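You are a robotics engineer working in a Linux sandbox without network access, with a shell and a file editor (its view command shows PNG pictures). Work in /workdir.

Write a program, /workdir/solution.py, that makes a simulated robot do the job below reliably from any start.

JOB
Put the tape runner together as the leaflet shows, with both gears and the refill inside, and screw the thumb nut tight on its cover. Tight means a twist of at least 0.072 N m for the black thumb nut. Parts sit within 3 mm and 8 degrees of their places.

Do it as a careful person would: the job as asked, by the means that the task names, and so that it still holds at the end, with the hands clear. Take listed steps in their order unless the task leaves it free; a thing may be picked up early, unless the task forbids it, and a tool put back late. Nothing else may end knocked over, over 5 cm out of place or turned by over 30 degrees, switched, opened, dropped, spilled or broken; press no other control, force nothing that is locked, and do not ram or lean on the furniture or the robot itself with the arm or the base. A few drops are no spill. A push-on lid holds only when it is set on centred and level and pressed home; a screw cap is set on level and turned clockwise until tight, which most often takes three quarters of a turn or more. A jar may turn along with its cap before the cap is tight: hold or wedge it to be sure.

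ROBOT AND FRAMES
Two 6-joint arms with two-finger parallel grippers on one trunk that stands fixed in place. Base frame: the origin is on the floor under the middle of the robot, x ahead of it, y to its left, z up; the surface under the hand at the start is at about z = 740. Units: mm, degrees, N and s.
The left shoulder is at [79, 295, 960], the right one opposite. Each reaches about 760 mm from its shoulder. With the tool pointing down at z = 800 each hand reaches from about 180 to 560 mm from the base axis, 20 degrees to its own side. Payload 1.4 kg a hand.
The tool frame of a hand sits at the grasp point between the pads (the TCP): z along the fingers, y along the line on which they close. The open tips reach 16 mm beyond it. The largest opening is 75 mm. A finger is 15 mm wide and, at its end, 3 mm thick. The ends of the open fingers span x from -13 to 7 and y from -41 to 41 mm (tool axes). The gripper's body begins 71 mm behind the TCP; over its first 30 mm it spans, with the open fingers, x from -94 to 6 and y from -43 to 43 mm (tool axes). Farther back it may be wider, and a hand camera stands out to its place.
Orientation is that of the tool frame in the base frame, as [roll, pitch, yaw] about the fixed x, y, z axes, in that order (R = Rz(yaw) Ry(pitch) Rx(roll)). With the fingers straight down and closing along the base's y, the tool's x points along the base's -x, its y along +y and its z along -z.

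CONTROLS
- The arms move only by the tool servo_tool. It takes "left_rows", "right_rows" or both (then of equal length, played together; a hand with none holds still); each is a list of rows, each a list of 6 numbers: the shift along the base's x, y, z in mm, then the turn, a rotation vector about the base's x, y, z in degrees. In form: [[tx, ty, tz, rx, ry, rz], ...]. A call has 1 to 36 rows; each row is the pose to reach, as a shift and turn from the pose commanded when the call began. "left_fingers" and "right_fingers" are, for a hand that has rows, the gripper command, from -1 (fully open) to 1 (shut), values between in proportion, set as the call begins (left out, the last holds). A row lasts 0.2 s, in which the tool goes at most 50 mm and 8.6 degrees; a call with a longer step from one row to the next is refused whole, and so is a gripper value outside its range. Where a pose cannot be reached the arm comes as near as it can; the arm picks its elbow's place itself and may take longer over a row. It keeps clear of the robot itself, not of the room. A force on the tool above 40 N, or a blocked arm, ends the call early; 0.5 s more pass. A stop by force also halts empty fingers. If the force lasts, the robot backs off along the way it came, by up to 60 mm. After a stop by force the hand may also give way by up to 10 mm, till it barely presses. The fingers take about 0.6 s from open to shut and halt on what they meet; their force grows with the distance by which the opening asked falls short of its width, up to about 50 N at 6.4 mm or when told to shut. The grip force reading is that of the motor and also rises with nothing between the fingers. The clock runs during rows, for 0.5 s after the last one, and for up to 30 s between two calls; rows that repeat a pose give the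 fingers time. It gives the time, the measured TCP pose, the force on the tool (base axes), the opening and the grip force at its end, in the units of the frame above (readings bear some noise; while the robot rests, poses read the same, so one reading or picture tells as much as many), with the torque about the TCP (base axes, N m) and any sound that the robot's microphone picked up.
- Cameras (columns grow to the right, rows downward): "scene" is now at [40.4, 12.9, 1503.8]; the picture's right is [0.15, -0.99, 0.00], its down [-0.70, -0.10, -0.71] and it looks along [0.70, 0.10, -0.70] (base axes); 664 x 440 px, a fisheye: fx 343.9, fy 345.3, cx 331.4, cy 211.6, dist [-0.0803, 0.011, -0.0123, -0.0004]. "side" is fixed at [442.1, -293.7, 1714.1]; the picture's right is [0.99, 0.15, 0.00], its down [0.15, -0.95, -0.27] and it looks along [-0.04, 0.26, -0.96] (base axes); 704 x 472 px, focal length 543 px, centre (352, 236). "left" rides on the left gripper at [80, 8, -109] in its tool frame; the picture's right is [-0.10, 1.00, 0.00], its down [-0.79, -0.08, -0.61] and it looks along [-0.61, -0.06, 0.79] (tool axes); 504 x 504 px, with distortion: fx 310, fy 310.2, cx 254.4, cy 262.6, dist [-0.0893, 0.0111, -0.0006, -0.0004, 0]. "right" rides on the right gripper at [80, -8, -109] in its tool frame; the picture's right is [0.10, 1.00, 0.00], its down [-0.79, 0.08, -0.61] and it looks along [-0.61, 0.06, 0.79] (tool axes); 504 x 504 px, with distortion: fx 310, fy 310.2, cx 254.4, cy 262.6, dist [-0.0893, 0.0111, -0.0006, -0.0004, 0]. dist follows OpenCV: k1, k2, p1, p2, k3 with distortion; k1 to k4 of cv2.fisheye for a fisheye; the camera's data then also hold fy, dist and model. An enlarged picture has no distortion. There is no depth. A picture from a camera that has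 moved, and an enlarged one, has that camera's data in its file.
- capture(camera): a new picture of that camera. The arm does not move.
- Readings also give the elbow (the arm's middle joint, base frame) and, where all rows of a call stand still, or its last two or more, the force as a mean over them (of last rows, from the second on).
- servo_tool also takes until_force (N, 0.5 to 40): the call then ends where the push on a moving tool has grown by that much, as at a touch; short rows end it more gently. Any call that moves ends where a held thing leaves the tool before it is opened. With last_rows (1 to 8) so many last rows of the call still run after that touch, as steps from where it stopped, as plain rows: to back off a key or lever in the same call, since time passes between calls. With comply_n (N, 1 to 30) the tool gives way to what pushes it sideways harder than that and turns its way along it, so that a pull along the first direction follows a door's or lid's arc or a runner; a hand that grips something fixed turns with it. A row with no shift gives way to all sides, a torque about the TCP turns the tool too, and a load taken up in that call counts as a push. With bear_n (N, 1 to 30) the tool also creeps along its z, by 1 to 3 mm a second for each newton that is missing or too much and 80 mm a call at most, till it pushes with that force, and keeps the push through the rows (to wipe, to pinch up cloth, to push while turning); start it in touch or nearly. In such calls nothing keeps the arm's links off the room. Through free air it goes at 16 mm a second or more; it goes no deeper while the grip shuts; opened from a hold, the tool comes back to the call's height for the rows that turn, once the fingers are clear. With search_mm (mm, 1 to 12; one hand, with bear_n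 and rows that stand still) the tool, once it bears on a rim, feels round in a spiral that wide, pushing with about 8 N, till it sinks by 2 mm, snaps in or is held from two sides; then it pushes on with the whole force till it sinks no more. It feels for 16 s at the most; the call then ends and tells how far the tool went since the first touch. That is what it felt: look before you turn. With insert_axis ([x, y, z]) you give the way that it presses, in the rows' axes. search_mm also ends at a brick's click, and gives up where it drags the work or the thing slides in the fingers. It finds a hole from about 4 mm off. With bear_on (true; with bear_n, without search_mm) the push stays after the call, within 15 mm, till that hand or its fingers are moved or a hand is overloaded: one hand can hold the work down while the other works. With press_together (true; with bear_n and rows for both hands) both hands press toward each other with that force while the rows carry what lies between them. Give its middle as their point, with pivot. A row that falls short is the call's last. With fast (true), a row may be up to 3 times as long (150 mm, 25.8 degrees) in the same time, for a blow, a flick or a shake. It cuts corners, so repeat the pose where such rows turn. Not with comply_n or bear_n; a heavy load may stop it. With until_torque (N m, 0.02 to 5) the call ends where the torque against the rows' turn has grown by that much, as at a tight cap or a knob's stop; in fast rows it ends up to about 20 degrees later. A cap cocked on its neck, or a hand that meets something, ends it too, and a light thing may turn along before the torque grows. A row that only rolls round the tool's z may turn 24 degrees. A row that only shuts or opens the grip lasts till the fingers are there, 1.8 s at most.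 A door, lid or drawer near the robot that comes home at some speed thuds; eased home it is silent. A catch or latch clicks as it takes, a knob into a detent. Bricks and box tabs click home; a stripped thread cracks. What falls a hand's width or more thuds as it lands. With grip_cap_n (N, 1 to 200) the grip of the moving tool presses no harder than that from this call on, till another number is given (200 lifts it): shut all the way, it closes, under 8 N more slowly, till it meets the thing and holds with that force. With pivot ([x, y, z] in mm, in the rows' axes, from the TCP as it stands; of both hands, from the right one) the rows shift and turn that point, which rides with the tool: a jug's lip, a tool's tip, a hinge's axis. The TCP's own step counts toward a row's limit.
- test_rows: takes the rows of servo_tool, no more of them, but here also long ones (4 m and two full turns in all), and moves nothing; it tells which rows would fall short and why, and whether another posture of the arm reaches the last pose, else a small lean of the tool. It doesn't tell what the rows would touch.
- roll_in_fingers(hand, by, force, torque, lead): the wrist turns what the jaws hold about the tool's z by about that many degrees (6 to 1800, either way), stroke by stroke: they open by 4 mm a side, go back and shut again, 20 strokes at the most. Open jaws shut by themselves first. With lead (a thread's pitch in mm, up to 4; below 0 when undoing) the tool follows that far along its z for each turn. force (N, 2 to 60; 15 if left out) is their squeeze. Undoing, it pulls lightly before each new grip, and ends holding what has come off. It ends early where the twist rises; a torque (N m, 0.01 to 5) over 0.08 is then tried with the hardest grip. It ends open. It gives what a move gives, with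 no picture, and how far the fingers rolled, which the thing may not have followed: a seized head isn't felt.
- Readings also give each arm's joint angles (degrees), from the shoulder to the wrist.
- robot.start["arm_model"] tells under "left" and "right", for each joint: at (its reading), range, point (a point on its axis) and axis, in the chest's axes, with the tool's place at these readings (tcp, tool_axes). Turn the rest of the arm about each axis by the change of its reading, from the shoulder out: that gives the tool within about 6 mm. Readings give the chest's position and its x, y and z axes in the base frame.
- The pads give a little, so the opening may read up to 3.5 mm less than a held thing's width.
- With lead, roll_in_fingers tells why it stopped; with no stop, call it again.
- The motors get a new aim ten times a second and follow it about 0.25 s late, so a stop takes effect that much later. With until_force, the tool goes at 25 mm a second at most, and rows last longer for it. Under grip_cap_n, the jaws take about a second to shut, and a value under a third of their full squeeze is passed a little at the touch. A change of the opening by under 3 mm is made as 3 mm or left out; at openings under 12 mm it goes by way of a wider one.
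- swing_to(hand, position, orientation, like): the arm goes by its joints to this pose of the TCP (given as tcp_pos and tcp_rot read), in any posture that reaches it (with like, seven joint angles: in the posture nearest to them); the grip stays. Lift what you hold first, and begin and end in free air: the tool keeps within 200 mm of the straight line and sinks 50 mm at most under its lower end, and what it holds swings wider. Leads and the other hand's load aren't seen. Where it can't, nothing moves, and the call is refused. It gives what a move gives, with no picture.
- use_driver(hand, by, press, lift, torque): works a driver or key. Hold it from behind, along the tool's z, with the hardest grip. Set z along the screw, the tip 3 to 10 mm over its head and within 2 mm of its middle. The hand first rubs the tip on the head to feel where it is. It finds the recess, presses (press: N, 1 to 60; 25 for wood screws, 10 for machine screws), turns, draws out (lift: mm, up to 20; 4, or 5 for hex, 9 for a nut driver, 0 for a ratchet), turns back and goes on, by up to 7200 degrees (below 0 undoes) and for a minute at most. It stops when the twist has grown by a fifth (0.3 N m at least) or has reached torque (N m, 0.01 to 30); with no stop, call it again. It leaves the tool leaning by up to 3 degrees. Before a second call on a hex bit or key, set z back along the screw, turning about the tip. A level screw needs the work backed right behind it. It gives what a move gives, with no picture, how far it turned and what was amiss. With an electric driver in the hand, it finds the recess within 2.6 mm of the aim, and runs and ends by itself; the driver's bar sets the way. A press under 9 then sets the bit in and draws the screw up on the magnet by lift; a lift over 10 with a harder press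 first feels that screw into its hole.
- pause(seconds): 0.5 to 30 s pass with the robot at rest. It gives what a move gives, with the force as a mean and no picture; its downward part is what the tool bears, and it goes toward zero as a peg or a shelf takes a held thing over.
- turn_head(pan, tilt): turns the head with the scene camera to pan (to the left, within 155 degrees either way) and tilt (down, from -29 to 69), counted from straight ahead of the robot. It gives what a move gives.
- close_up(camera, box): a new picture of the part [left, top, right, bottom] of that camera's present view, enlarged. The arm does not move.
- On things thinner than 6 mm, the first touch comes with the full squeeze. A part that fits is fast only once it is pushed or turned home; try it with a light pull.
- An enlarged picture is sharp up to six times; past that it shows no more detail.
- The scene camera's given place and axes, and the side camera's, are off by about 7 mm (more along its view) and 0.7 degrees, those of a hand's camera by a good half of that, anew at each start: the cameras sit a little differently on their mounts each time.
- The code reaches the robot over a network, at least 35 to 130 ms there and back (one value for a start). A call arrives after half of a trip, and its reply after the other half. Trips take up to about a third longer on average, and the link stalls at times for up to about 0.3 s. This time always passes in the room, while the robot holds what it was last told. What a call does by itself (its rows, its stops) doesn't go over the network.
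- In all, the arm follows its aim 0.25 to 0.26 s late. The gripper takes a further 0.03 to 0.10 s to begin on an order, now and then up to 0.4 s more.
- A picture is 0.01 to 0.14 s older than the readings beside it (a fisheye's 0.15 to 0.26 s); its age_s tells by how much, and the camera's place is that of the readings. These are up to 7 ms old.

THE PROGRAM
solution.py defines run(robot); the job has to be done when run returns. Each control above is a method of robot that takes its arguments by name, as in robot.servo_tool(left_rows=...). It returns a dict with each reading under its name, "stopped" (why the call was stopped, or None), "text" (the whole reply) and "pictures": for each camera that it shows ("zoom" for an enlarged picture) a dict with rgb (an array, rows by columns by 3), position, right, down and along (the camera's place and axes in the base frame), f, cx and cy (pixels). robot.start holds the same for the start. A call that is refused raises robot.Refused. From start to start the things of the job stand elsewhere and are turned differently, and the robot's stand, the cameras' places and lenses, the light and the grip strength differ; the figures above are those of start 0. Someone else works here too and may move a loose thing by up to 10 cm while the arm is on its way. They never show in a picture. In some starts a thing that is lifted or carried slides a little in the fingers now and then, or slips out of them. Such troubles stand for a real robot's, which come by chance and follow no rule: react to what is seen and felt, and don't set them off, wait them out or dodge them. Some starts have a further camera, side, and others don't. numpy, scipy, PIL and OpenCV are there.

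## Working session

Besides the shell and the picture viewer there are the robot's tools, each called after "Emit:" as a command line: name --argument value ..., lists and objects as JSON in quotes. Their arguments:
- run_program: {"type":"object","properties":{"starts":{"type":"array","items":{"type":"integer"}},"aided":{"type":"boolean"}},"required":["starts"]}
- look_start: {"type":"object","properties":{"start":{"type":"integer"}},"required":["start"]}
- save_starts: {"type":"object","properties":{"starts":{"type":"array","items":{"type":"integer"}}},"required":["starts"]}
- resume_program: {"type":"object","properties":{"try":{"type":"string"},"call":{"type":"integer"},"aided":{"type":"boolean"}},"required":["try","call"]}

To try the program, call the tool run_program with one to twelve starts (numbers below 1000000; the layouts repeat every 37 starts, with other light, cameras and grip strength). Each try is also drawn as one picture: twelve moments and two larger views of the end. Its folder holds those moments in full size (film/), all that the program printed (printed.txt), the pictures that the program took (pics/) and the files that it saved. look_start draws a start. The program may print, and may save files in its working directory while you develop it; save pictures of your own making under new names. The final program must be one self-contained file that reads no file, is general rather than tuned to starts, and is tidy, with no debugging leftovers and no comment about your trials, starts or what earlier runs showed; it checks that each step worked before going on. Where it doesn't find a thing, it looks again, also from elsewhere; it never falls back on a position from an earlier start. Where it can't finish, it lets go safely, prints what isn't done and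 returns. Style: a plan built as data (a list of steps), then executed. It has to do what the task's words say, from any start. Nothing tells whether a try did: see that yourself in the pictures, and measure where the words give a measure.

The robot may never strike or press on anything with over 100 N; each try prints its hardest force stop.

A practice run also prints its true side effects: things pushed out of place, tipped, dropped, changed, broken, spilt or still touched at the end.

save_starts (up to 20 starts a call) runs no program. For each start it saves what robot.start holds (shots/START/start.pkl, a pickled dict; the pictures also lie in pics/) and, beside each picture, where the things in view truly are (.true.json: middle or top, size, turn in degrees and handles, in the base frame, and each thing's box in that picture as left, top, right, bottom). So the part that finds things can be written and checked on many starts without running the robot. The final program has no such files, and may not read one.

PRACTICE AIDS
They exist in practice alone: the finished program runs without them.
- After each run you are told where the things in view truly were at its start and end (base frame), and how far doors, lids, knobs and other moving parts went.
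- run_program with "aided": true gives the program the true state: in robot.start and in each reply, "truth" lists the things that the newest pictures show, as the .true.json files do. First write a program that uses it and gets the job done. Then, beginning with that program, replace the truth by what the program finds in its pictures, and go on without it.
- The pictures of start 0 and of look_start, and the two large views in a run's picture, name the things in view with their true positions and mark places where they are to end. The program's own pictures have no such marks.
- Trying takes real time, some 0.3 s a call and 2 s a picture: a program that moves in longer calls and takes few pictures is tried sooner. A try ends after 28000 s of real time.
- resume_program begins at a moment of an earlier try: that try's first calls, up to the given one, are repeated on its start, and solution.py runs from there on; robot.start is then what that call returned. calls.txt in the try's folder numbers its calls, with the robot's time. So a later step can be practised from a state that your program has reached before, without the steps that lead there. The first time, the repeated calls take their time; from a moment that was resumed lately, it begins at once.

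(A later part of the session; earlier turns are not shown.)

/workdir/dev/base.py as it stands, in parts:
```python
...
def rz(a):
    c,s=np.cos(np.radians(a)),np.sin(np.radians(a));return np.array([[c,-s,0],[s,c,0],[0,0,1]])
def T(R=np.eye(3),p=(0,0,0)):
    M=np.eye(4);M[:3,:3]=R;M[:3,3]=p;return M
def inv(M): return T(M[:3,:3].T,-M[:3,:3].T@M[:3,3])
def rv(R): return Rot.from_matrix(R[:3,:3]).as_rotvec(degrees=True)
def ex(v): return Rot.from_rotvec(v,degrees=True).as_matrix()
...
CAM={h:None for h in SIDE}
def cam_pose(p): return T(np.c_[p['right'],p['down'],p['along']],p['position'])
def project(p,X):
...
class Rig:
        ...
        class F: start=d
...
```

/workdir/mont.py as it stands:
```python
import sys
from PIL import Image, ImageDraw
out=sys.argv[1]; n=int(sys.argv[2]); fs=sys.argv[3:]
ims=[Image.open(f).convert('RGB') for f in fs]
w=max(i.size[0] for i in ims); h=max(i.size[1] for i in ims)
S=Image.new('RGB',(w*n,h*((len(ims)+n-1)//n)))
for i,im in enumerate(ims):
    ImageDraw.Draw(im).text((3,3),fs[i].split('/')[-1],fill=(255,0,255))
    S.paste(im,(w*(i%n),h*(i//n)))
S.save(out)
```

Emit:
run_program --starts '[16]' --aided true

```text
start 16: the program ran to its end; ended at 226 s after 174 calls; force stops 0; side effects: none; picture: runs/006_start16/film.png
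truly, at the start (base frame, mm): large red gear middle [306.0, 28.0, 756.0], turned -20.0 degrees; small blue gear middle [223.0, -104.0, 756.0], turned 63.0 degrees; tape refill middle [394.0, 209.0, 754.0], turned 153.0 degrees; teal runner cover middle [457.0, -55.0, 758.0], turned 98.0 degrees; black thumb nut middle [263.0, 130.0, 754.0], turned -49.0 degrees; grey runner shell middle [380.0, 76.0, 762.0], turned -90.0 degrees; runner parts board middle [345.0, 80.0, 747.0], turned -90.0 degrees; tape runner leaflet middle [651.0, 34.0, 873.0], turned -92.0 degrees; foam sticker f middle [490.0, -423.0, 754.0], turned -90.0 degrees
truly, at the end (base frame, mm): large red gear middle [306.0, 28.0, 756.0], turned -20.0 degrees; small blue gear middle [223.0, -104.0, 756.0], turned 63.0 degrees; tape refill middle [394.0, 209.0, 754.0], turned 153.0 degrees; teal runner cover middle [457.0, -55.0, 758.0], turned 98.0 degrees; black thumb nut middle [263.0, 130.0, 754.0], turned -49.0 degrees; grey runner shell middle [380.0, 76.0, 762.0], turned -90.0 degrees; runner parts board middle [345.0, 80.0, 747.0], turned -90.0 degrees; tape runner leaflet middle [651.0, 34.0, 873.0], turned -92.0 degrees
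-3.1  0.7] [-0.29  0.3   0.  ] [30.5 43.2 79.2 57.8 90.1  0.6] [0.7, 0.1, 0.3] 171.5
5mmhold [ 0.  -2.8  2.2] [-0.39  0.47  0.  ] [30.6 43.2 78.8 58.3 90.1  0.6] [-0.8, -1.6, 0.2] 173.2
5mmhold [ 0.7 -2.4  1.7] [-0.24  0.21 -0.  ] [30.6 43.2 78.9 58.  90.1  0.6] [-0.5, 0.0, 0.7] 174.8
5mmhold [ 0.  -3.   2.1] [-0.39  0.47  0.  ] [30.6 43.2 78.9 58.3 90.1  0.6] [0.8, -0.1, -0.8] 176.4
5mmhold [ 0.3 -2.3  1.1] [-0.29  0.3   0.  ] [30.6 43.2 79.  57.9 90.1  0.6] [0.9, 0.0, 1.3] 178.0
5mmhold [-0.9 -2.8  2.3] [-0.44  0.56  0.1 ] [30.6 43.2 78.9 58.4 90.1  0.6] [-1.4, 0.5, -0.9] 179.7
5mmhold [ 0.2 -2.3  1.2] [-0.24  0.21  0.1 ] [30.6 43.2 79.  57.9 90.1  0.6] [0.7, -0.6, 0.3] 181.3
5mmhold [-0.2 -3.   2. ] [-0.34  0.38  0.  ] [30.6 43.2 78.8 58.3 90.1  0.6] [-0.6, -0.9, 0.0] 182.9
5mmhold [ 1.2 -2.1  1.5] [-0.19  0.12 -0.  ] [30.6 43.2 78.9 57.9 90.1  0.6] [-0.2, 0.2, 0.4] 184.5
5mmslow [ 0.1 -3.   2.7] [-0.39  0.47  0.  ] [30.6 43.2 78.8 58.4 90.1  0.6] [0.6, -0.5, -2.2] 187.1
5mmslow [ 0.  -3.7  0.5] [-0.34  0.38  0.  ] [30.5 43.2 79.2 57.9 90.1  0.6] [1.5, -0.2, 0.4] 189.7
5mmslow [ 1.3 -2.5  2.2] [-0.24  0.21 -0.  ] [30.5 43.2 78.8 58.1 90.1  0.6] [-0.5, 0.5, -0.5] 192.4
5mmslow [ 0.4 -3.2  0.9] [-0.34  0.38  0.  ] [30.5 43.2 79.  58.  90.1  0.5] [-1.0, 0.0, -0.1] 195.0
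5mmslow [-0.1 -4.3  1.7] [-0.44  0.56 -0.1 ] [30.4 43.2 79.  58.3 90.1  0.5] [-1.8, 0.1, -2.2] 197.6
5mmslow [ 0.  -2.9  1.2] [-0.29  0.3   0.  ] [30.6 43.2 79.1 58.  90.1  0.6] [-0.2, -0.2, 0.5] 200.2
5mmslow [ 0.2 -3.   2.2] [-0.34  0.38  0.  ] [30.5 43.2 78.9 58.3 90.1  0.5] [-0.8, 0.9, 0.0] 202.8
5mmslow [-0.1 -3.4  1. ] [-0.39  0.47  0.  ] [30.5 43.2 79.1 58.1 90.1  0.6] [-0.8, -0.3, 0.4] 205.4
5mmslow [ 0.  -3.3  2.3] [-0.34  0.38  0.  ] [30.5 43.2 78.9 58.3 90.1  0.5] [-0.6, -1.0, -0.4] 208.0
5mmslow [ 0.5 -2.4  1.4] [-0.24  0.21 -0.  ] [30.6 43.2 79.  58.  90.1  0.6] [0.2, 1.1, 0.1] 210.7
5mmslow [ 0.1 -3.5  2.1] [-0.34  0.38  0.  ] [30.5 43.1 78.9 58.3 90.1  0.5] [0.3, 0.1, -1.5] 213.3
5mmslow [ 0.1 -3.4  0.8] [-0.34  0.38  0.  ] [30.5 43.2 79.1 57.9 90.1  0.5] [0.4, -0.1, -0.5] 215.9
5mmslow [-1.1 -2.5  2.1] [-0.39  0.47  0.1 ] [30.7 43.2 78.9 58.3 90.1  0.6] [-4.1, -2.0, -1.5] 218.5
5mmslow [ 0.5 -3.   1.4] [-0.29  0.3   0.  ] [30.5 43.2 79.  58.1 90.1  0.5] [-0.3, -0.1, 0.1] 221.1
5mmslow [-0.3 -3.   1.9] [-0.39  0.47  0.  ] [30.6 43.2 78.9 58.3 90.1  0.5] [-1.3, -0.9, -1.1] 223.7
5mmslow [ 1.1 -3.5  1.5] [-0.29  0.3  -0.1 ] [30.4 43.2 79.  58.  90.1  0.5] [0.3, 0.8, 0.1] 226.3
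```

```bash
cd /workdir/runs/006_start16 && head -66 printed.txt | cut -c1-150; cd pics; ls | grep png | tr '\n' ' '; F=($(ls *_zoom.png)); python3 /workdir/mont.py /workdir/v/a.png 4 ${F[1]} ${F[4]} ${F[7]} ${F[16]} ${F[2]} ${F[5]} ${F[8]} ${F[17]} ${F[19]} ${F[21]} ${F[23]} ${F[25]}
```

```text
skip 0 -15 [33.51 69.93 39.63 85.44 89.94  0.23]
fingers -1 75.0 0.1
fingers -0.5 56.0 0.1
fingers 0 38.0 0.1
fingers 0.4 23.0 0.1
fingers 0.7 11.0 0.1
fingers 1 0.0 38.7
[223.0, -104.0, 756.0]
pause [0. 0. 0.] [0. 0. 0.] [30.9 43.1 79.4 57.3 90.   0.9] [-2.4, -1.3, -0.4] 100.3
pause [ 0.1 -0.1  0. ] [0. 0. 0.] [30.9 43.1 79.4 57.3 90.   0.9] [-2.4, -1.0, -0.3] 101.9
pause [ 0.1 -0.1  0. ] [0. 0. 0.] [30.9 43.1 79.3 57.3 90.   0.9] [-2.3, -1.3, -0.4] 103.5
pause [ 0.2 -0.1  0. ] [0. 0. 0.] [30.9 43.2 79.3 57.3 90.   0.9] [-1.5, -0.9, -0.7] 105.1
zero [ 0.2 -0.1  0. ] [0. 0. 0.] [30.9 43.2 79.3 57.3 90.   0.9] [-2.4, -0.9, 0.0] 106.0
zero [ 0.3 -0.1  0. ] [0. 0. 0.] [30.9 43.2 79.3 57.3 90.   0.9] [-2.5, -1.0, -0.4] 106.8
zero [ 0.3 -0.1  0. ] [0. 0. 0.] [30.9 43.2 79.3 57.3 90.   0.9] [-2.8, -1.3, -0.1] 107.8
zero [ 0.3 -0.1  0. ] [0. 0. 0.] [30.9 43.2 79.3 57.3 90.   0.9] [-2.2, -0.7, 0.2] 108.6
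zero [ 0.3 -0.1  0. ] [0. 0. 0.] [30.9 43.2 79.3 57.3 90.   0.9] [-1.7, -1.9, -0.9] 109.4
zero [ 0.4 -0.1  0. ] [0. 0. 0.] [30.9 43.2 79.3 57.3 90.   0.9] [-2.4, -0.6, 0.3] 110.2
zero [ 0.4 -0.1  0. ] [0. 0. 0.] [30.9 43.2 79.3 57.3 90.   0.9] [-2.2, 0.4, 0.0] 111.0
zero [ 0.4 -0.1  0. ] [0. 0. 0.] [30.8 43.2 79.3 57.3 90.   0.9] [-2.1, -1.1, -0.5] 111.9
zero6 [ 0.4 -0.1  0. ] [0. 0. 0.] [30.8 43.2 79.3 57.3 90.   0.9] [-2.5, -1.0, 0.3] 113.7
zero6 [ 0.5 -0.1  0. ] [0. 0. 0.] [30.8 43.2 79.3 57.3 90.   0.9] [-2.6, -1.5, 0.8] 115.5
zero6 [ 0.5 -0.1  0. ] [0. 0. 0.] [30.8 43.2 79.3 57.3 90.   0.8] [-1.7, -0.9, 0.7] 117.3
zero6 [ 0.5 -0.2  0.1] [0. 0. 0.] [30.8 43.2 79.3 57.3 90.   0.8] [-1.6, -0.3, -0.9] 119.1
zero6 [ 0.5 -0.2  0.1] [0. 0. 0.] [30.8 43.2 79.2 57.3 90.   0.8] [-1.1, -1.1, 0.1] 121.0
tiny [ 0.4 -1.3  0.3] [0. 0. 0.] [30.7 43.2 79.2 57.4 90.   0.7] [-2.2, -1.3, 0.6] 121.8
tiny [ 0.5 -1.2  0.3] [0. 0. 0.] [30.7 43.2 79.2 57.4 90.   0.7] [-2.1, 0.1, -0.3] 122.6
tiny [ 0.5 -1.2  0.3] [0. 0. 0.] [30.7 43.2 79.2 57.4 90.   0.7] [-2.4, -1.0, -0.1] 123.4
tiny [ 0.5 -1.2  0.3] [0. 0. 0.] [30.7 43.2 79.2 57.4 90.   0.7] [-1.1, -0.4, 0.7] 124.2
tiny [ 1.  -2.   0.3] [0. 0. 0.] [30.6 43.2 79.2 57.4 90.   0.6] [-1.1, -0.8, 0.0] 125.0
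tiny [ 1.  -2.   0.3] [0. 0. 0.] [30.6 43.2 79.2 57.4 90.   0.6] [-1.2, 0.1, 0.0] 125.9
tiny [ 1.  -2.   0.3] [0. 0. 0.] [30.6 43.2 79.2 57.4 90.   0.6] [-1.7, 0.0, 0.0] 126.7
tiny [ 1.1 -2.   0.3] [0. 0. 0.] [30.6 43.2 79.2 57.4 90.   0.6] [-1.7, 0.0, 0.3] 127.5
tiny [ 0.7 -1.8  0.4] [-0.1   0.17  0.  ] [30.7 43.2 79.2 57.6 90.   0.7] [-0.2, -1.1, 0.5] 128.3
tiny [ 0.9 -1.9  0.2] [-0.05  0.09  0.  ] [30.6 43.2 79.2 57.5 90.   0.6] [-1.9, -0.7, -0.2] 129.1
tinyhold [ 0.9 -1.9  0.2] [-0.05  0.09  0.  ] [30.6 43.2 79.2 57.5 90.   0.6] [-1.6, -0.4, -0.3] 130.8
tinyhold [ 1.  -1.9  0.2] [-0.05  0.09  0.  ] [30.6 43.2 79.2 57.5 90.   0.6] [-1.9, -0.7, 0.7] 132.4
tinyhold [ 1.  -1.9  0.2] [-0.05  0.09  0.  ] [30.6 43.2 79.2 57.5 90.   0.6] [-0.7, -0.7, -0.6] 134.0
tinyhold [ 1.2 -2.1  0.2] [-0.05  0.09  0.  ] [30.6 43.2 79.2 57.5 90.   0.6] [0.5, 0.2, 0.3] 135.6
tinyhold [ 1.2 -2.1  0.2] [-0.05  0.09  0.  ] [30.6 43.2 79.2 57.5 90.   0.6] [0.5, -0.2, -0.3] 137.2
tinyhold [ 1.2 -2.1  0.2] [-0.05  0.09  0.  ] [30.6 43.2 79.2 57.5 90.   0.6] [0.3, 0.8, -0.4] 138.9
tinyhold [ 1.2 -2.2  0.2] [-0.05  0.09  0.  ] [30.6 43.2 79.2 57.5 90.   0.6] [-0.2, 0.6, -0.1] 140.5
tinyhold [ 1.2 -2.2  0.1] [-0.05  0.09  0.  ] [30.6 43.2 79.2 57.5 90.1  0.6] [0.0, 0.7, 0.1] 142.1
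tinyhold [ 1.1 -2.2  0.1] [-0.14  0.04 -0.  ] [30.6 43.2 79.2 57.5 90.1  0.6] [-0.4, -0.5, -0.1] 143.7
tinyhold [ 1.1 -2.2  0.1] [-0.14  0.04 -0.  ] [30.6 43.2 79.2 57.5 90.1  0.6] [-0.2, 0.4, -0.2] 145.3
5mm [-0.9 -4.   1.8] [-0.49  0.64  0.  ] [30.5 43.2 79.  58.4 90.1  0.5] [-7.1, -2.3, -1.6] 146.1
5mm [ 0.3 -3.1  0.7] [-0.29  0.3   0.  ] [30.5 43.2 79.1 57.8 90.1  0.6] [-0.7, -0.3, 0.0] 147.0
5mm [-1.  -3.6  1.3] [-0.44  0.56  0.  ] [30.5 43.2 79.1 58.2 90.1  0.6] [-0.7, 0.8, -0.7] 147.8
5mm [ 0.3 -3.4  0.6] [-0.29  0.3  -0.1 ] [30.5 43.2 79.2 57.9 90.1  0.6] [3.9, 2.3, 0.2] 148.6
5mm [-1.8 -2.1  2.4] [-0.44  0.56  0.2 ] [30.8 43.1 79.  58.4 90.1  0.6] [0.2, -0.6, -3.7] 149.4
5mm [ 0.3 -2.2  1.3] [-0.24  0.21 -0.  ] [30.6 43.2 79.  57.9 90.1  0.6] [1.4, 1.0, -0.1] 150.4
5mm [ 0.3 -2.7  3.5] [-0.34  0.38  0.  ] [30.6 43.2 78.5 58.6 90.1  0.6] [-1.0, 0.2, 0.4] 151.2
5mm [ 0.8 -1.5  2.2] [-0.19  0.12  0.1 ] [30.7 43.2 78.8 58.  90.1  0.6] [3.7, 1.6, 0.9] 152.0
5mm [ 0.4 -3.4  2.9] [-0.39  0.47  0.  ] [30.5 43.2 78.7 58.5 90.1  0.5] [-4.7, -1.7, -0.9] 152.8
5mm [ 1.2 -1.9  1.9] [-0.19  0.12 -0.  ] [30.6 43.2 78.8 57.9 90.1  0.6] [0.4, 0.4, 1.3] 153.7
5mm [ 0.2 -2.5  2.5] [-0.34  0.38  0.  ] [30.6 43.2 78.8 58.3 90.1  0.6] [-1.5, 0.0, -0.8] 154.5
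5mm [ 1.1 -2.5  1.2] [-0.19  0.12 -0.  ] [30.5 43.2 78.9 57.9 90.1  0.6] [0.5, 0.5, 0.1] 155.3
5mm [ 0.1 -3.1  2.1] [-0.39  0.47  0.  ] [30.5 43.2 78.9 58.3 90.1  0.6] [-2.3, -0.7, -0.7] 156.1
5mm [ 0.8 -3.   0.7] [-0.24  0.21 -0.  ] [30.5 43.2 79.1 57.8 90.1  0.5] [0.1, 1.2, 0.5] 156.9
5mm [-0.6 -3.2  1.7] [-0.39  0.47  0.  ] [30.6 43.1 79.1 58.2 90.1  0.6] [0.4, 0.9, -0.7] 157.8
5mm [ 0.5 -2.4  0.8] [-0.24  0.21 -0.  ] [30.6 43.2 79.1 57.8 90.1  0.6] [0.1, -0.6, 0.9] 158.6
5mmhold [ 0.2 -3.2  2.3] [-0.34  0.38  0.  ] [30.5 43.2 78.8 58.3 90.1  0.6] [-1.0, -0.3, 0.6] 160.2
5mmhold [ 0.2 -2.6  0.5] [-0.29  0.3   0.  ] [30.6 43.2 79.2 57.8 90.1  0.6] [0.4, 0.3, 0.1] 161.8
5mmhold [ 0.3 -2.6  2.6] [-0.34  0.38  0.  ] [30.6 43.2 78.8 58.3 90.1  0.6] [-0.7, -0.7, -0.7] 163.4
5mmhold [ 0.9 -1.9  1.6] [-0.19  0.12  0.1 ] [30.6 43.2 78.9 57.9 90.1  0.6] [0.0, 0.5, 1.1] 165.0
5mmhold [ 0.  -2.8  2. ] [-0.34  0.38  0.  ] [30.6 43.2 78.9 58.3 90.1  0.6] [-0.5, 0.1, -1.3] 166.7
000_left.png 000_right.png 000_scene.png 000_side.png 005_zoom.png 006_zoom.png 007_zoom.png 010_zoom.png 011_zoom.png 012_zoom.png 016_zoom.png 017_zoom.png 018_zoom.png 023_zoom.png 024_zoom.png 025_zoom.png 029_zoom.png 030_zoom.png 031_zoom.png 036_zoom.png 037_zoom.png 040_zoom.png 041_zoom.png 045_zoom.png 046_zoom.png 051_zoom.png 052_zoom.png 059_right.png 060_zoom.png 062_right.png 063_zoom.png 066_right.png 067_zoom.png 070_zoom.png 073_zoom.png 075_zoom.png 077_zoom.png 080_zoom.png 082_zoom.png 085_scene.png 086_right.png 089_zoom.png 090_right.png 094_zoom.png 095_right.png 098_zoom.png 099_right.png 103_zoom.png 
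```

View /workdir/v/a.png

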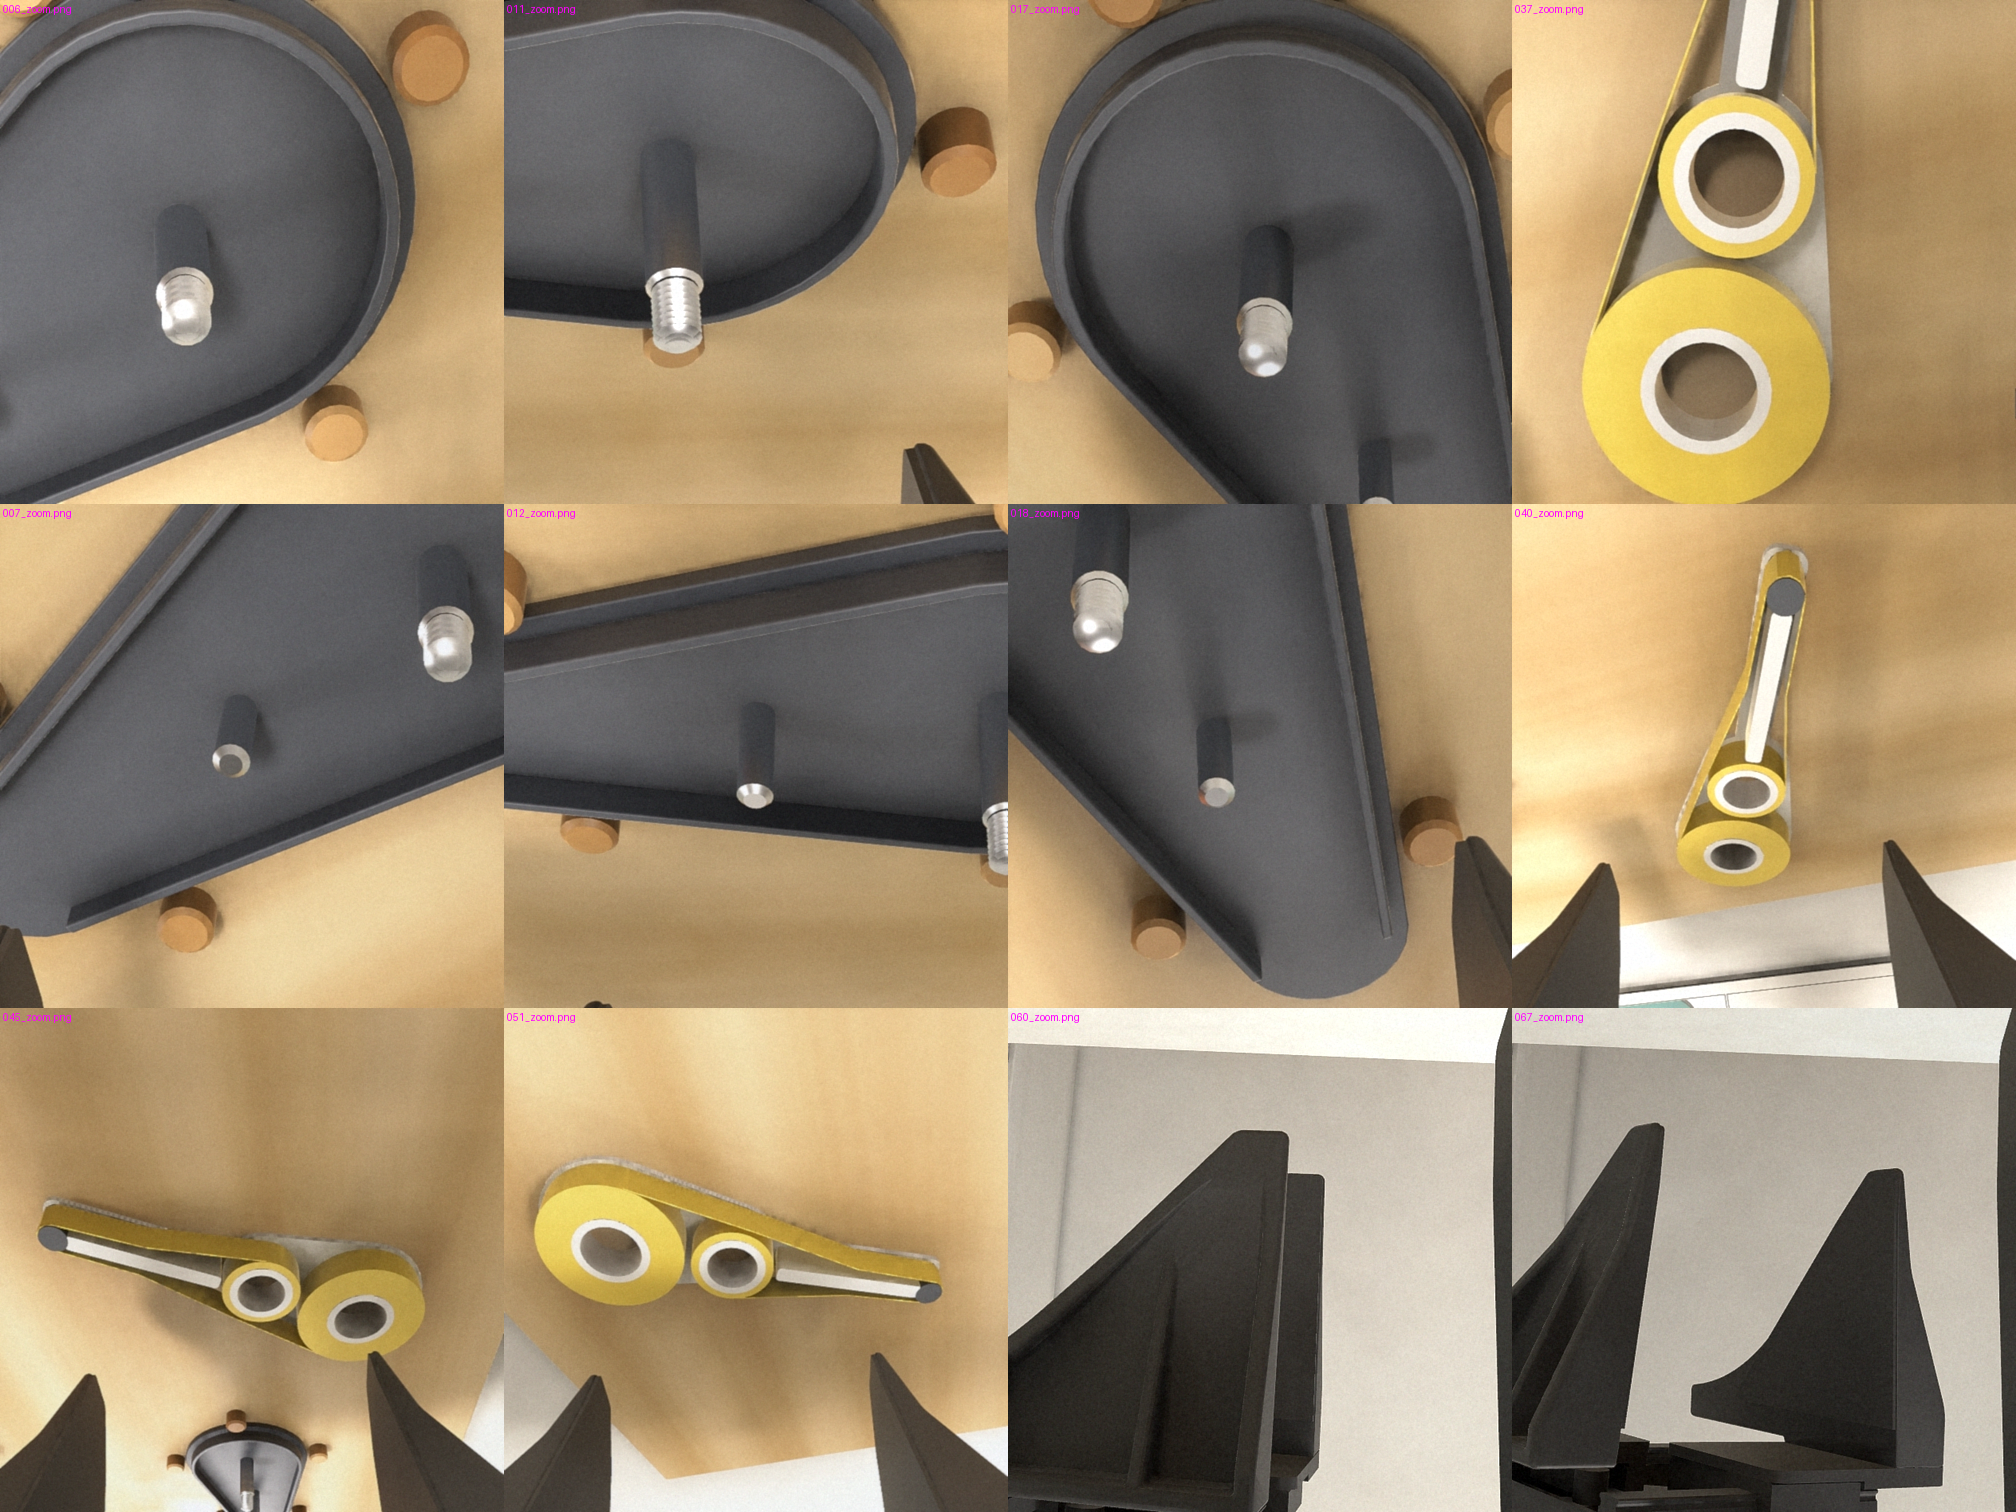

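```bash
cd /workdir/runs/006_start16/pics;  python3 /workdir/mont.py /workdir/v/a.png 4 059_right.png 062_right.png 066_right.png 063_zoom.png 070_zoom.png 075_zoom.png 077_zoom.png 080_zoom.png 089_zoom.png 094_zoom.png 098_zoom.png 103_zoom.png
```

```text
(no output)
```

View /workdir/v/a.png

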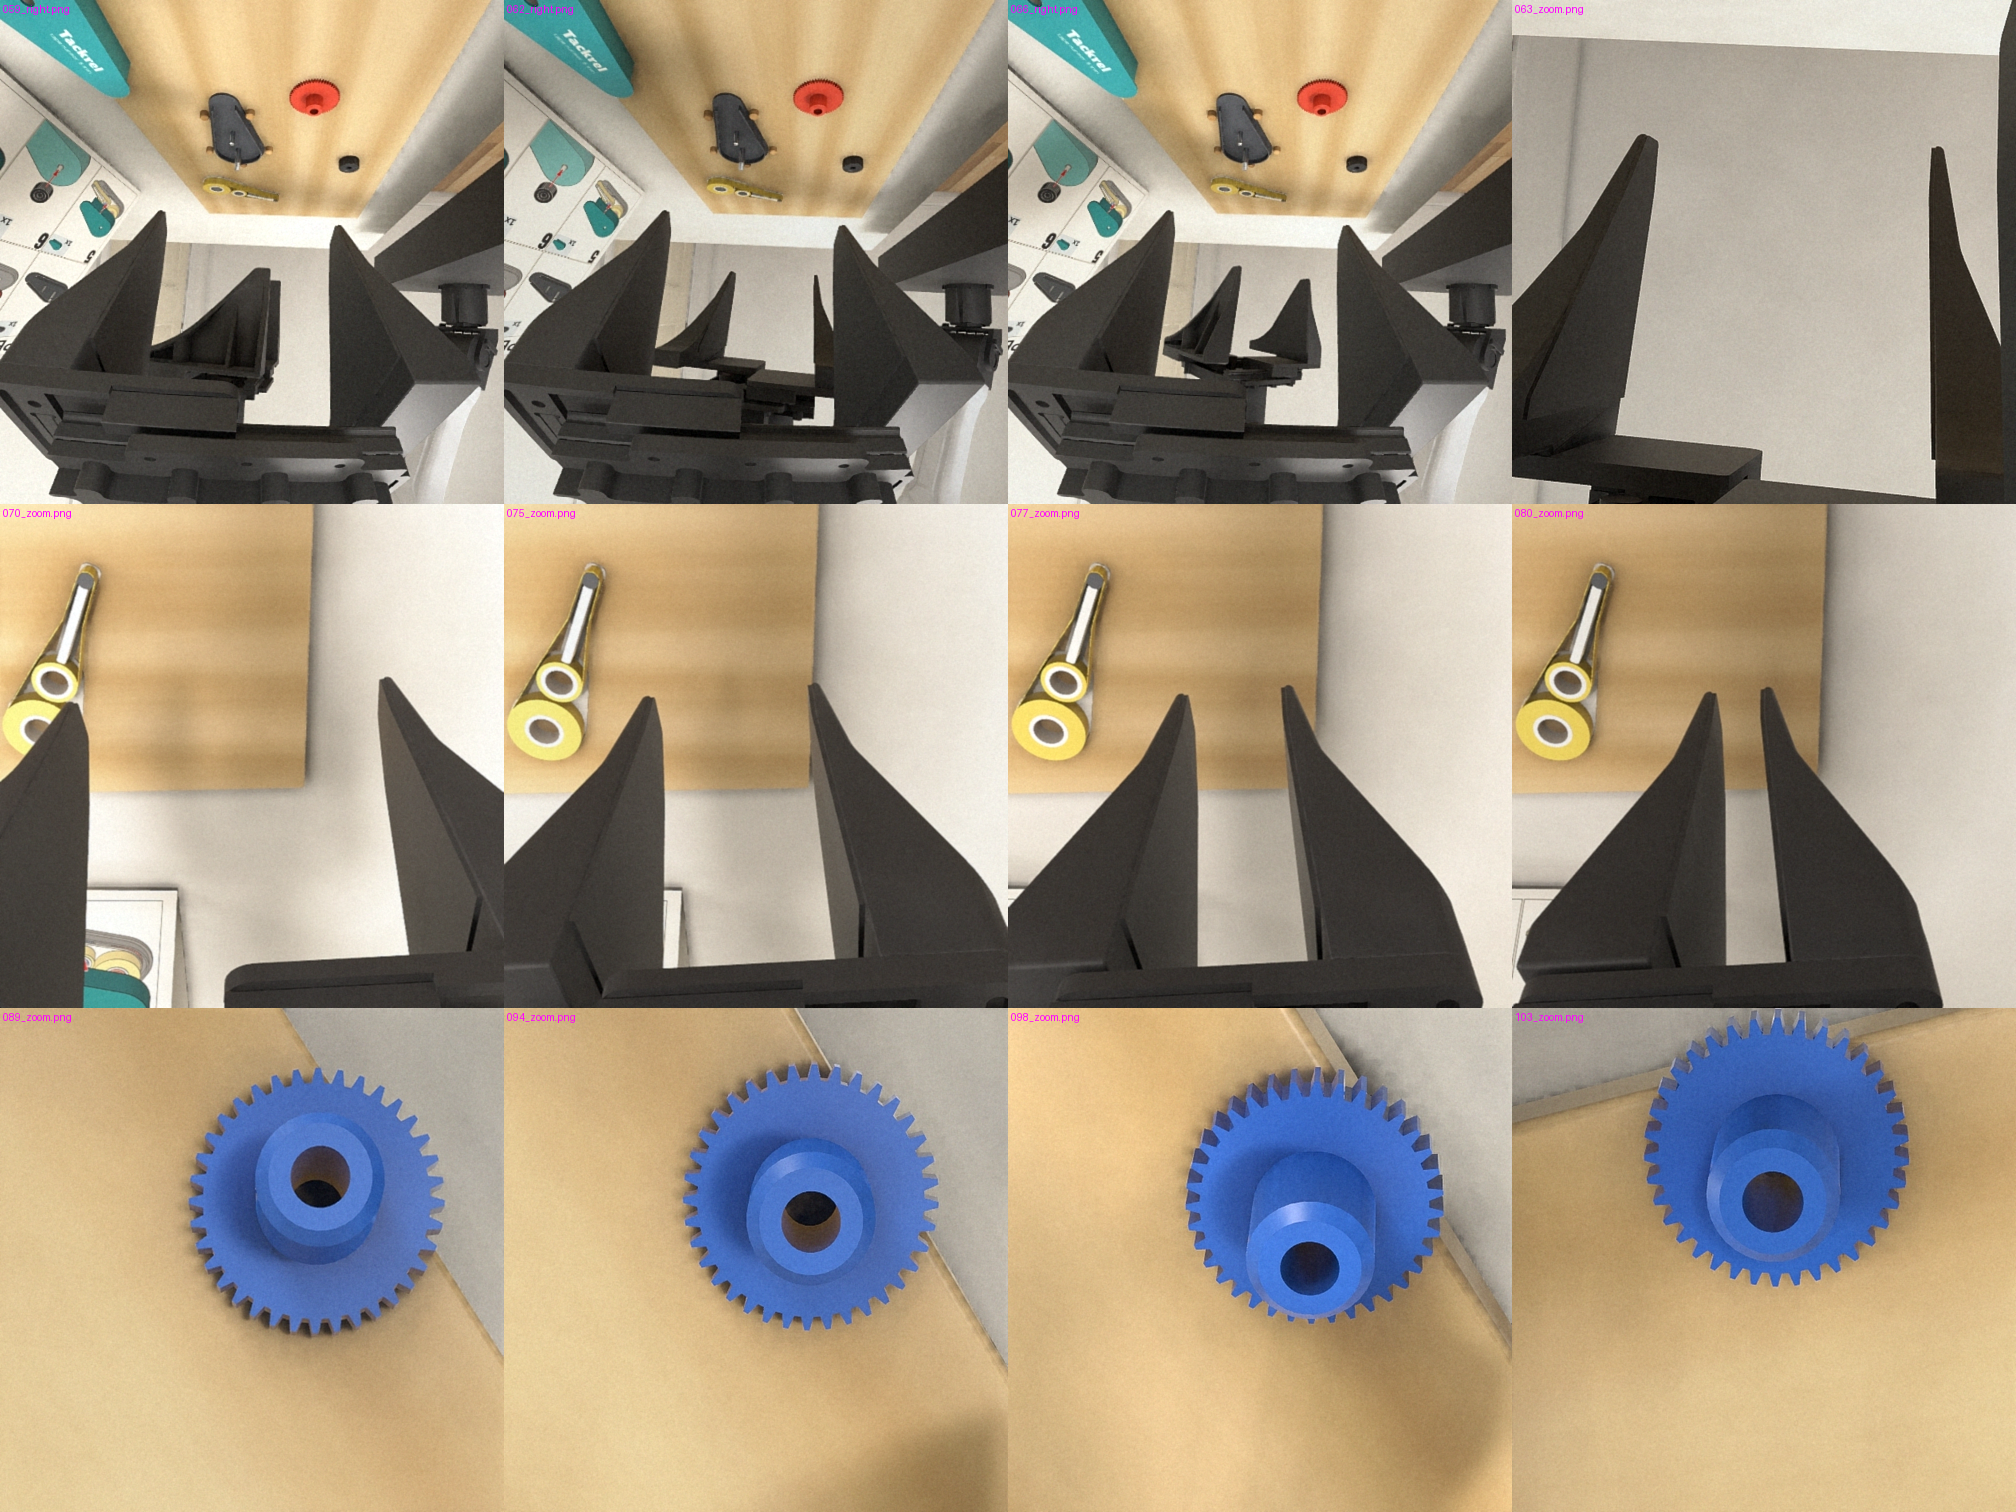

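```bash
cd /workdir/dev && cat > vis.py <<'E'
from base import *
MIX={'red':(1,-1.25,0),'blue':(-1,0,1),'teal':(-1,.6,.4),'yellow':(0,1,-1.2),'white':(0,0,1),'tape':(0,0,-1),
     'dark':(-.6,-.4,0),'light':(.33,.34,.33),'dim':(-.33,-.34,-.33),'any':(.33,.34,.33)}
FN=list(MIX);MIXM=np.array([MIX[k] for k in FN],np.float32);ANY=FN.index('any')
def arc(x,y,r,a0,a1,n):
    a=np.radians(a0+(a1-a0)*(np.arange(n)+.5)/n);N=np.c_[np.cos(a),np.sin(a)]
    return N*r+[x,y],N
def circle(x,y,r,n): return arc(x,y,r,0,360,n)
def drop(r0,x1,r1,n,nose=True,back=True,t0=0,t1=1):
    a=np.degrees(np.arccos((r0-r1)/x1));parts=[]
    if back: parts.append(arc(0,0,r0,a,360-a,3*n))
    if nose: parts.append(arc(x1,0,r1,-a,a,n))
    t=(t0+(t1-t0)*(np.arange(2*n)+.5)/(2*n))[:,None]
    for s in (1,-1):
        N=np.array([np.cos(np.radians(a)),s*np.sin(np.radians(a))])
        parts.append(((1-t)*r0*N+t*(r1*N+[x1,0]),np.tile(N,(2*n,1))))
    return np.vstack([p for p,_ in parts]),np.vstack([q for _,q in parts])
def edge(shape,z,near,far,comb=0):
    P,N=shape;n=len(P);ix=lambda f:FN.index(f) if f else -1
    return np.c_[P,np.full(n,z),N,np.zeros(n),-N[:,1],N[:,0],np.zeros(n),np.full(n,ix(near)),np.full(n,ix(far)),np.full(n,comb)]
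def flank(x,y,r,z0,z1,f,n,eye):
    v=eye[:2]-[x,y];d=np.hypot(*v);b=np.arctan2(v[1],v[0]);a=np.arccos(min(1,r/d));rows=[]
    for s in (1,-1):
        c,sn=np.cos(b+s*a),np.sin(b+s*a)
        rows+=[[x+r*c,y+r*sn,z,c,sn,0,0,0,1,FN.index(f),FN.index(f),0] for z in np.linspace(z0,z1,n)]
    return np.array(rows)
def blocked(P,eye,solids):
    hid=np.zeros(len(P),bool);D=eye-P
    for (x0,y0,r0,x1,r1,z0,z1) in solids:
        dz=np.where(np.abs(D[:,2])<1e-6,1e-6,D[:,2]);ta=(z0-P[:,2])/dz;tb=(z1-P[:,2])/dz
        lo=np.clip(np.minimum(ta,tb),0,1);hi=np.clip(np.maximum(ta,tb),0,1)
        t=lo[:,None]+(hi-lo)[:,None]*np.linspace(0,1,14)
        x=P[:,:1]+t*D[:,:1]-x0;y=P[:,1:2]+t*D[:,1:2]-y0
        if x1:
            k=(r0-r1)/x1;u=np.clip(x-np.abs(y)*k/np.sqrt(1-k*k),0,x1);sd=np.hypot(x-u,y)-(r0-k*u)
        else: sd=np.hypot(x,y)-r0
        hid|=(sd.min(1)<-0.25)&((hi-lo)*np.abs(dz)>0.1)
    return hid
def pix(pic,X): return X[:,:2]/X[:,2:]*pic['f']+[pic['cx'],pic['cy']]
def prep(pic):
    if 'img' not in pic: pic['img']=cv2.GaussianBlur(pic['rgb'].astype(np.float32),(0,0),0.8)
    return pic
def samples(model,M,pic):
    eye=inv(M)[:3,3];E,solids=model(eye)
    facing=((eye-E[:,:3])*E[:,3:6]).sum(1)>0
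    f=np.where(facing,E[:,9],E[:,10]).astype(int)
    keep=(f>=0)&~blocked(E[:,:3],eye,solids)
    X=E[:,:3]@M[:3,:3].T+M[:3,3];u=pix(pic,X);H,W=pic['rgb'].shape[:2]
    t=pix(pic,X+0.01*E[:,6:9]@M[:3,:3].T)-u;sc=np.linalg.norm(t,axis=1)*100;t/=sc[:,None]/100
    n=np.c_[t[:,1],-t[:,0]];n*=np.sign(((pix(pic,X+0.01*E[:,3:6]@M[:3,:3].T)-u)*n).sum(1))[:,None]
    keep&=(u>4).all(1)&(u<[W-5,H-5]).all(1)&(X[:,2]>10)
    if 'mask' in pic:
        k=np.flatnonzero(keep);keep[k]=~pic['mask'][u[k,1].astype(int),u[k,0].astype(int)]
    k=np.flatnonzero(keep)
    return k,E[k],f[k],u[k],t[k],n[k],sc[k]
def match(pic,E,f,u,t,n,sc,reach):
    step=max(1.0,reach/14);m=int(np.ceil(reach/step))+2;s=np.arange(-m,m+1)*step
    span=np.where(E[:,11]>0,E[:,11]*sc,2.0);a=np.linspace(-1,1,9)
    Q=u[:,None,None]+n[:,None,None]*s[None,:,None,None]+(t*span[:,None])[:,None,None]*a[None,None,:,None]
    Q=Q.reshape(len(u),-1,2).astype(np.float32)
    V=cv2.remap(pic['img'],Q[...,0],Q[...,1],cv2.INTER_LINEAR,borderMode=cv2.BORDER_REPLICATE)
    V=np.einsum('ijk,ik->ij',V,MIXM[f]).reshape(len(u),len(s),9)
    V=np.where(E[:,11:12]>0,V.max(2),V.mean(2))
    G=(V[:,:-2]-V[:,2:]);G[f==ANY]=np.abs(G[f==ANY]);s=s[1:-1]
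    peak=(G[:,1:-1]>=G[:,:-2])&(G[:,1:-1]>=G[:,2:])
    j=np.argmax(np.where(peak,G[:,1:-1]*np.exp(-.5*(s[1:-1]/(.8*reach))**2),0),1)+1;i=np.arange(len(u))
    g0,g1,g2=G[i,j-1],G[i,j],G[i,j+1];off=np.clip(.5*(g0-g2)/np.minimum(g0-2*g1+g2,-1e-6),-.6,.6)
    g=np.where(peak[i,j-1],g1,0)
    return s[j]+off*step,np.clip((g-3)/15,0,1)
def fit(model,pics,M,reaches=(24,16,10,6,4,3),prior=None):
    M=M.copy()
    for reach in reaches:
        obs=[]
        for pic in pics:
            k,E,f,u,t,n,sc=samples(model,M,prep(pic))
            if len(k)==0: continue
            d,w=match(pic,E,f,u,t,n,sc,reach);obs.append((pic,E[:,:3],u+n*d[:,None],n,w,k))
        for it in range(5):
            J=[];r=[];W=[]
            for pic,P,q,n,w,k in obs:
                A=P@M[:3,:3].T;X=A+M[:3,3];g=np.c_[n,-(n*X[:,:2]).sum(1)/X[:,2]]*pic['f']/X[:,2:]
                J.append(np.c_[g,np.cross(A,g)*np.pi/180]);r.append(((q-pix(pic,X))*n).sum(1));W.append(w)
            J=np.vstack(J);r=np.concatenate(r);W=np.concatenate(W)
            c=reach*(1.0,.7,.5,.4,.35)[it]+0.3;w=W/(1+(r/c)**2)**2
            Hm=J.T@(J*w[:,None])+np.diag([.02]*3+[.3]*3)*reach;d=np.linalg.solve(Hm,J.T@(w*r))
            M=T(ex(d[3:])@M[:3,:3],M[:3,3]+d[:3])
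    return M,float((W*(np.abs(r)<1.5)).mean()),obs
def draw(model,pic,M,scale=1,obs=None):
    im=cv2.resize(pic['rgb'],None,fx=scale,fy=scale,interpolation=cv2.INTER_CUBIC).copy()
    k,E,f,u,t,n,sc=samples(model,M,prep(pic));d,w=match(pic,E,f,u,t,n,sc,4)
    for p,dd,ww in zip(u,d,w):
        cv2.circle(im,tuple(np.round(((p+.5)*scale-.5)*8).astype(int)),8,(0,255,0) if abs(dd)<1.2 and ww>.3 else (255,0,255),-1,cv2.LINE_AA,3)
    return im
def coarse(model,pic,M,rng=90,yaws=(0,),step=4):
    prep(pic);F=cv2.GaussianBlur(pic['img'],(0,0),2.5)@MIXM.T;H,W=F.shape[:2];best=(-1e9,None)
    o=np.arange(-rng,rng+1,step);O=np.stack(np.meshgrid(o,o),-1).reshape(-1,1,2)
    for y in yaws:
        My=M@T(rz(y));k,E,f,u,t,n,sc=samples(model,My,pic);z=f!=ANY
        if z.sum()<10: continue
        z=np.flatnonzero(z)[::max(1,z.sum()//120)]
        def at(p):
            p=np.round(p+O).astype(int);return F[np.clip(p[...,1],0,H-1),np.clip(p[...,0],0,W-1),f[z]]
        S=np.clip(at(u[z]-5*n[z])-at(u[z]+5*n[z]),-30,50).mean(1);j=S.argmax()
        if S[j]>best[0]:
            Mb=My.copy();Mb[:2,3]+=O[j,0]*My[2,3]/pic['f'];best=(S[j],Mb)
    return best[1]
def sheet(ims,path,n=4):
    h=max(i.shape[0] for i in ims);w=max(i.shape[1] for i in ims);S=np.zeros((h*((len(ims)+n-1)//n),w*n,3),np.uint8)
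    for k,i in enumerate(ims): S[h*(k//n):h*(k//n)+i.shape[0],w*(k%n):w*(k%n)+i.shape[1]]=i
    cv2.imwrite(path,S[...,::-1])
def bundle(make,par,free,views,rounds=4,reach=(6,4,3,3)):
    """views: list of [pics, M]"""
    from scipy.optimize import least_squares
    par=dict(par)
    for rd in range(rounds):
        model=make(par);data=[]
        for v in views:
            v[1],q,obs=fit(model,v[0],v[1],reaches=(reach[rd],reach[rd]));data.append(obs)
        def res(x):
            p=dict(par);p.update(zip(free,x[:len(free)]));m=make(p);out=[]
            for i,(v,obs) in enumerate(zip(views,data)):
                d=x[len(free)+6*i:][:6];M=T(ex(d[3:])@v[1][:3,:3],v[1][:3,3]+d[:3]);E,_=m(inv(v[1])[:3,3])
                for pic,P,q,n,w,k in obs: out.append(((q-pix(pic,E[k,:3]@M[:3,:3].T+M[:3,3]))*n).sum(1)*np.sqrt(w))
            return np.r_[np.concatenate(out),0.3*x[len(free):],0.5*(x[:len(free)]-[par[k] for k in free])]
        s=least_squares(res,np.r_[[par[k] for k in free],np.zeros(6*len(views))],loss='cauchy',f_scale=0.7 if rd else 2,max_nfev=12)
        par.update(zip(free,s.x))
        for i,v in enumerate(views):
            d=s.x[len(free)+6*i:][:6];v[1]=T(ex(d[3:])@v[1][:3,:3],v[1][:3,3]+d[:3])
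        print({k:round(float(v),2) for k,v in par.items()},'med',np.median(np.abs(s.fun)).round(3))
    return par
def load(run): return pickle.load(open(f'/workdir/runs/{run}/log.pkl','rb'))
def groups(log,prefix):
    out=[]
    for e in log:
        if e['tag'].startswith(prefix):
            if out and np.linalg.norm(out[-1][0]['pic']['position']-e['pic']['position'])<1: out[-1].append(e)
            else: out.append([e])
    return out
E
cat > geo_shell.py <<'E'
from vis import *
par=dict(R=27,X=71,r=12,t=2,lipR=24.8,lipr=9.8,lipz=7,w=1.5,px=28.8,pz=15,pr=2,ptop=1.2,pc=0.8,sz=19,sr=3,tr=2.5,tz=27)
def make(p):
    def m(eye):
        E=[edge(drop(p['R'],p['X'],p['r'],14),0,'dark',None),edge(drop(p['R'],p['X'],p['r'],14,t0=.95)[0:2],p['t'],None,None),
           edge(arc(p['X'],0,p['r'],-70,70,20),p['t'],None,'dark'),
           edge(drop(p['lipR'],p['X'],p['lipr'],12,nose=False,t1=.9),p['lipz'],'any','any'),
           edge(drop(p['lipR']-p['w'],p['X'],p['lipr']-p['w'],12,nose=False,t1=.9),p['lipz'],'any','any'),
           edge(circle(p['px'],0,p['pr'],20),p['pz']-p['pc'],'light','light'),
           edge(circle(p['px'],0,p['ptop'],14),p['pz'],'any','any'),
           edge(circle(0,0,p['sr'],20),p['sz'],'light',None),
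           flank(0,0,p['tr'],p['sz']+2.5,p['tz']-2,'light',6,eye),flank(0,0,p['sr'],6,p['sz']-2,'any',8,eye),flank(p['px'],0,p['pr'],5,p['pz']-2,'any',6,eye)]
        return np.vstack(E),[(0,0,3,0,0,2,p['sz']-.2),(0,0,2.5,0,0,19,27),(p['px'],0,2,0,0,2,p['pz']-1)]
    return m
views=[];ims=[];info=[]
W=T(rz(-90),[380,104,749])
for run in ('005_start8','006_start16'):
    for gr in groups(load(run)['log'],'shell'):
        pics=[e['pic'] for e in gr];M=inv(cam_pose(pics[0]))@W
        M=coarse(make(par),pics[0],M);M,q,_=fit(make(par),pics[:1],M);M,q,_=fit(make(par),pics,M,reaches=(10,6,4));views.append([pics,M]);info.append(gr[0]);print(q)
par=bundle(make,par,[k for k in par if k!='R'],views)
for (pics,M),e in zip(views,info):
    Wm=cam_pose(pics[0])@M;print(Wm[:3,3]-W[:3,3],rv(Wm@inv(W)),e['read']['left_joint angles'])
    for p in pics: ims.append(draw(make(par),p,M))
sheet(ims[:16],'/workdir/v/a.png')
E
time python3 geo_shell.py
```

```text
0.5863771438598633
0.5549909472465515
0.2987545132637024
0.5723899006843567
0.6359272599220276
0.610374927520752
0.5180026888847351
0.310852974653244
0.5002496838569641
0.6136130094528198
{'R': 27.0, 'X': 70.03, 'r': 12.84, 't': 2.4, 'lipR': 24.58, 'lipr': 10.53, 'lipz': 7.28, 'w': 1.35, 'px': 30.27, 'pz': 15.18, 'pr': 2.02, 'ptop': 1.57, 'pc': 0.23, 'sz': 19.34, 'sr': 2.94, 'tr': 2.55, 'tz': 27.51} med 0.585
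{'R': 27.0, 'X': 70.32, 'r': 12.82, 't': 2.52, 'lipR': 24.55, 'lipr': 10.55, 'lipz': 7.31, 'w': 1.39, 'px': 31.07, 'pz': 15.16, 'pr': 2.13, 'ptop': 2.06, 'pc': -0.04, 'sz': 19.44, 'sr': 2.98, 'tr': 2.58, 'tz': 27.5} med 0.319
{'R': 27.0, 'X': 70.38, 'r': 12.8, 't': 2.55, 'lipR': 24.56, 'lipr': 10.54, 'lipz': 7.34, 'w': 1.39, 'px': 31.17, 'pz': 15.23, 'pr': 2.2, 'ptop': 2.19, 'pc': -0.02, 'sz': 19.48, 'sr': 3.0, 'tr': 2.58, 'tz': 27.42} med 0.283
{'R': 27.0, 'X': 70.39, 'r': 12.8, 't': 2.52, 'lipR': 24.56, 'lipr': 10.55, 'lipz': 7.33, 'w': 1.39, 'px': 31.18, 'pz': 15.26, 'pr': 2.2, 'ptop': 2.22, 'pc': 0.01, 'sz': 19.48, 'sr': 3.0, 'tr': 2.58, 'tz': 27.48} med 0.275
[  5.81 -14.32 -11.16] [-3.55 -1.13 -1.58] [35.0, 44.3, 0.0, 80.1, 55.3, 89.9, -0.2]
[ 11.57 -15.42   0.17] [-2.83 -2.28 -2.06] [35.0, 19.5, 0.0, 122.9, 12.7, 90.0, 0.1]
[  7.16 -19.13   1.63] [-2.66 -2.56 -3.75] [36.1, 33.3, 0.0, 97.4, 47.3, 79.9, -78.8]
[-0.61 -7.11 -6.72] [-3.76 -1.38 -1.45] [34.1, 33.6, 0.0, 97.9, 46.5, 99.9, 78.8]
[-0.84 -8.5  -5.99] [-0.57  0.09 -3.94] [33.6, 42.1, 0.0, 87.2, 45.4, 90.0, 0.1]
[ 3.99 -7.97 -3.93] [ 0.88  0.27 -3.54] [37.3, 25.0, 0.0, 119.2, 11.6, 108.5, 34.9]
[-3.42 -6.24 -5.73] [-1.01 -0.09 -3.55] [38.1, 34.1, 0.0, 100.9, 42.2, 80.1, -74.9]
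[-2.13 -4.73 -2.15] [-0.18 -0.99 -4.44] [38.1, 34.1, 0.0, 100.9, 42.2, 80.1, -74.9]
[ 2.64 -3.12 -4.86] [-0.14  1.32 -3.58] [33.9, 34.4, 0.0, 99.5, 46.3, 110.1, 90.9]
[-1.14 -9.28 -3.44] [-0.68 -1.94 -3.06] [26.0, 26.4, 0.0, 117.8, 17.9, 59.3, -57.3]
real	0m27.388s
user	0m30.506s
sys	0m0.378s
```

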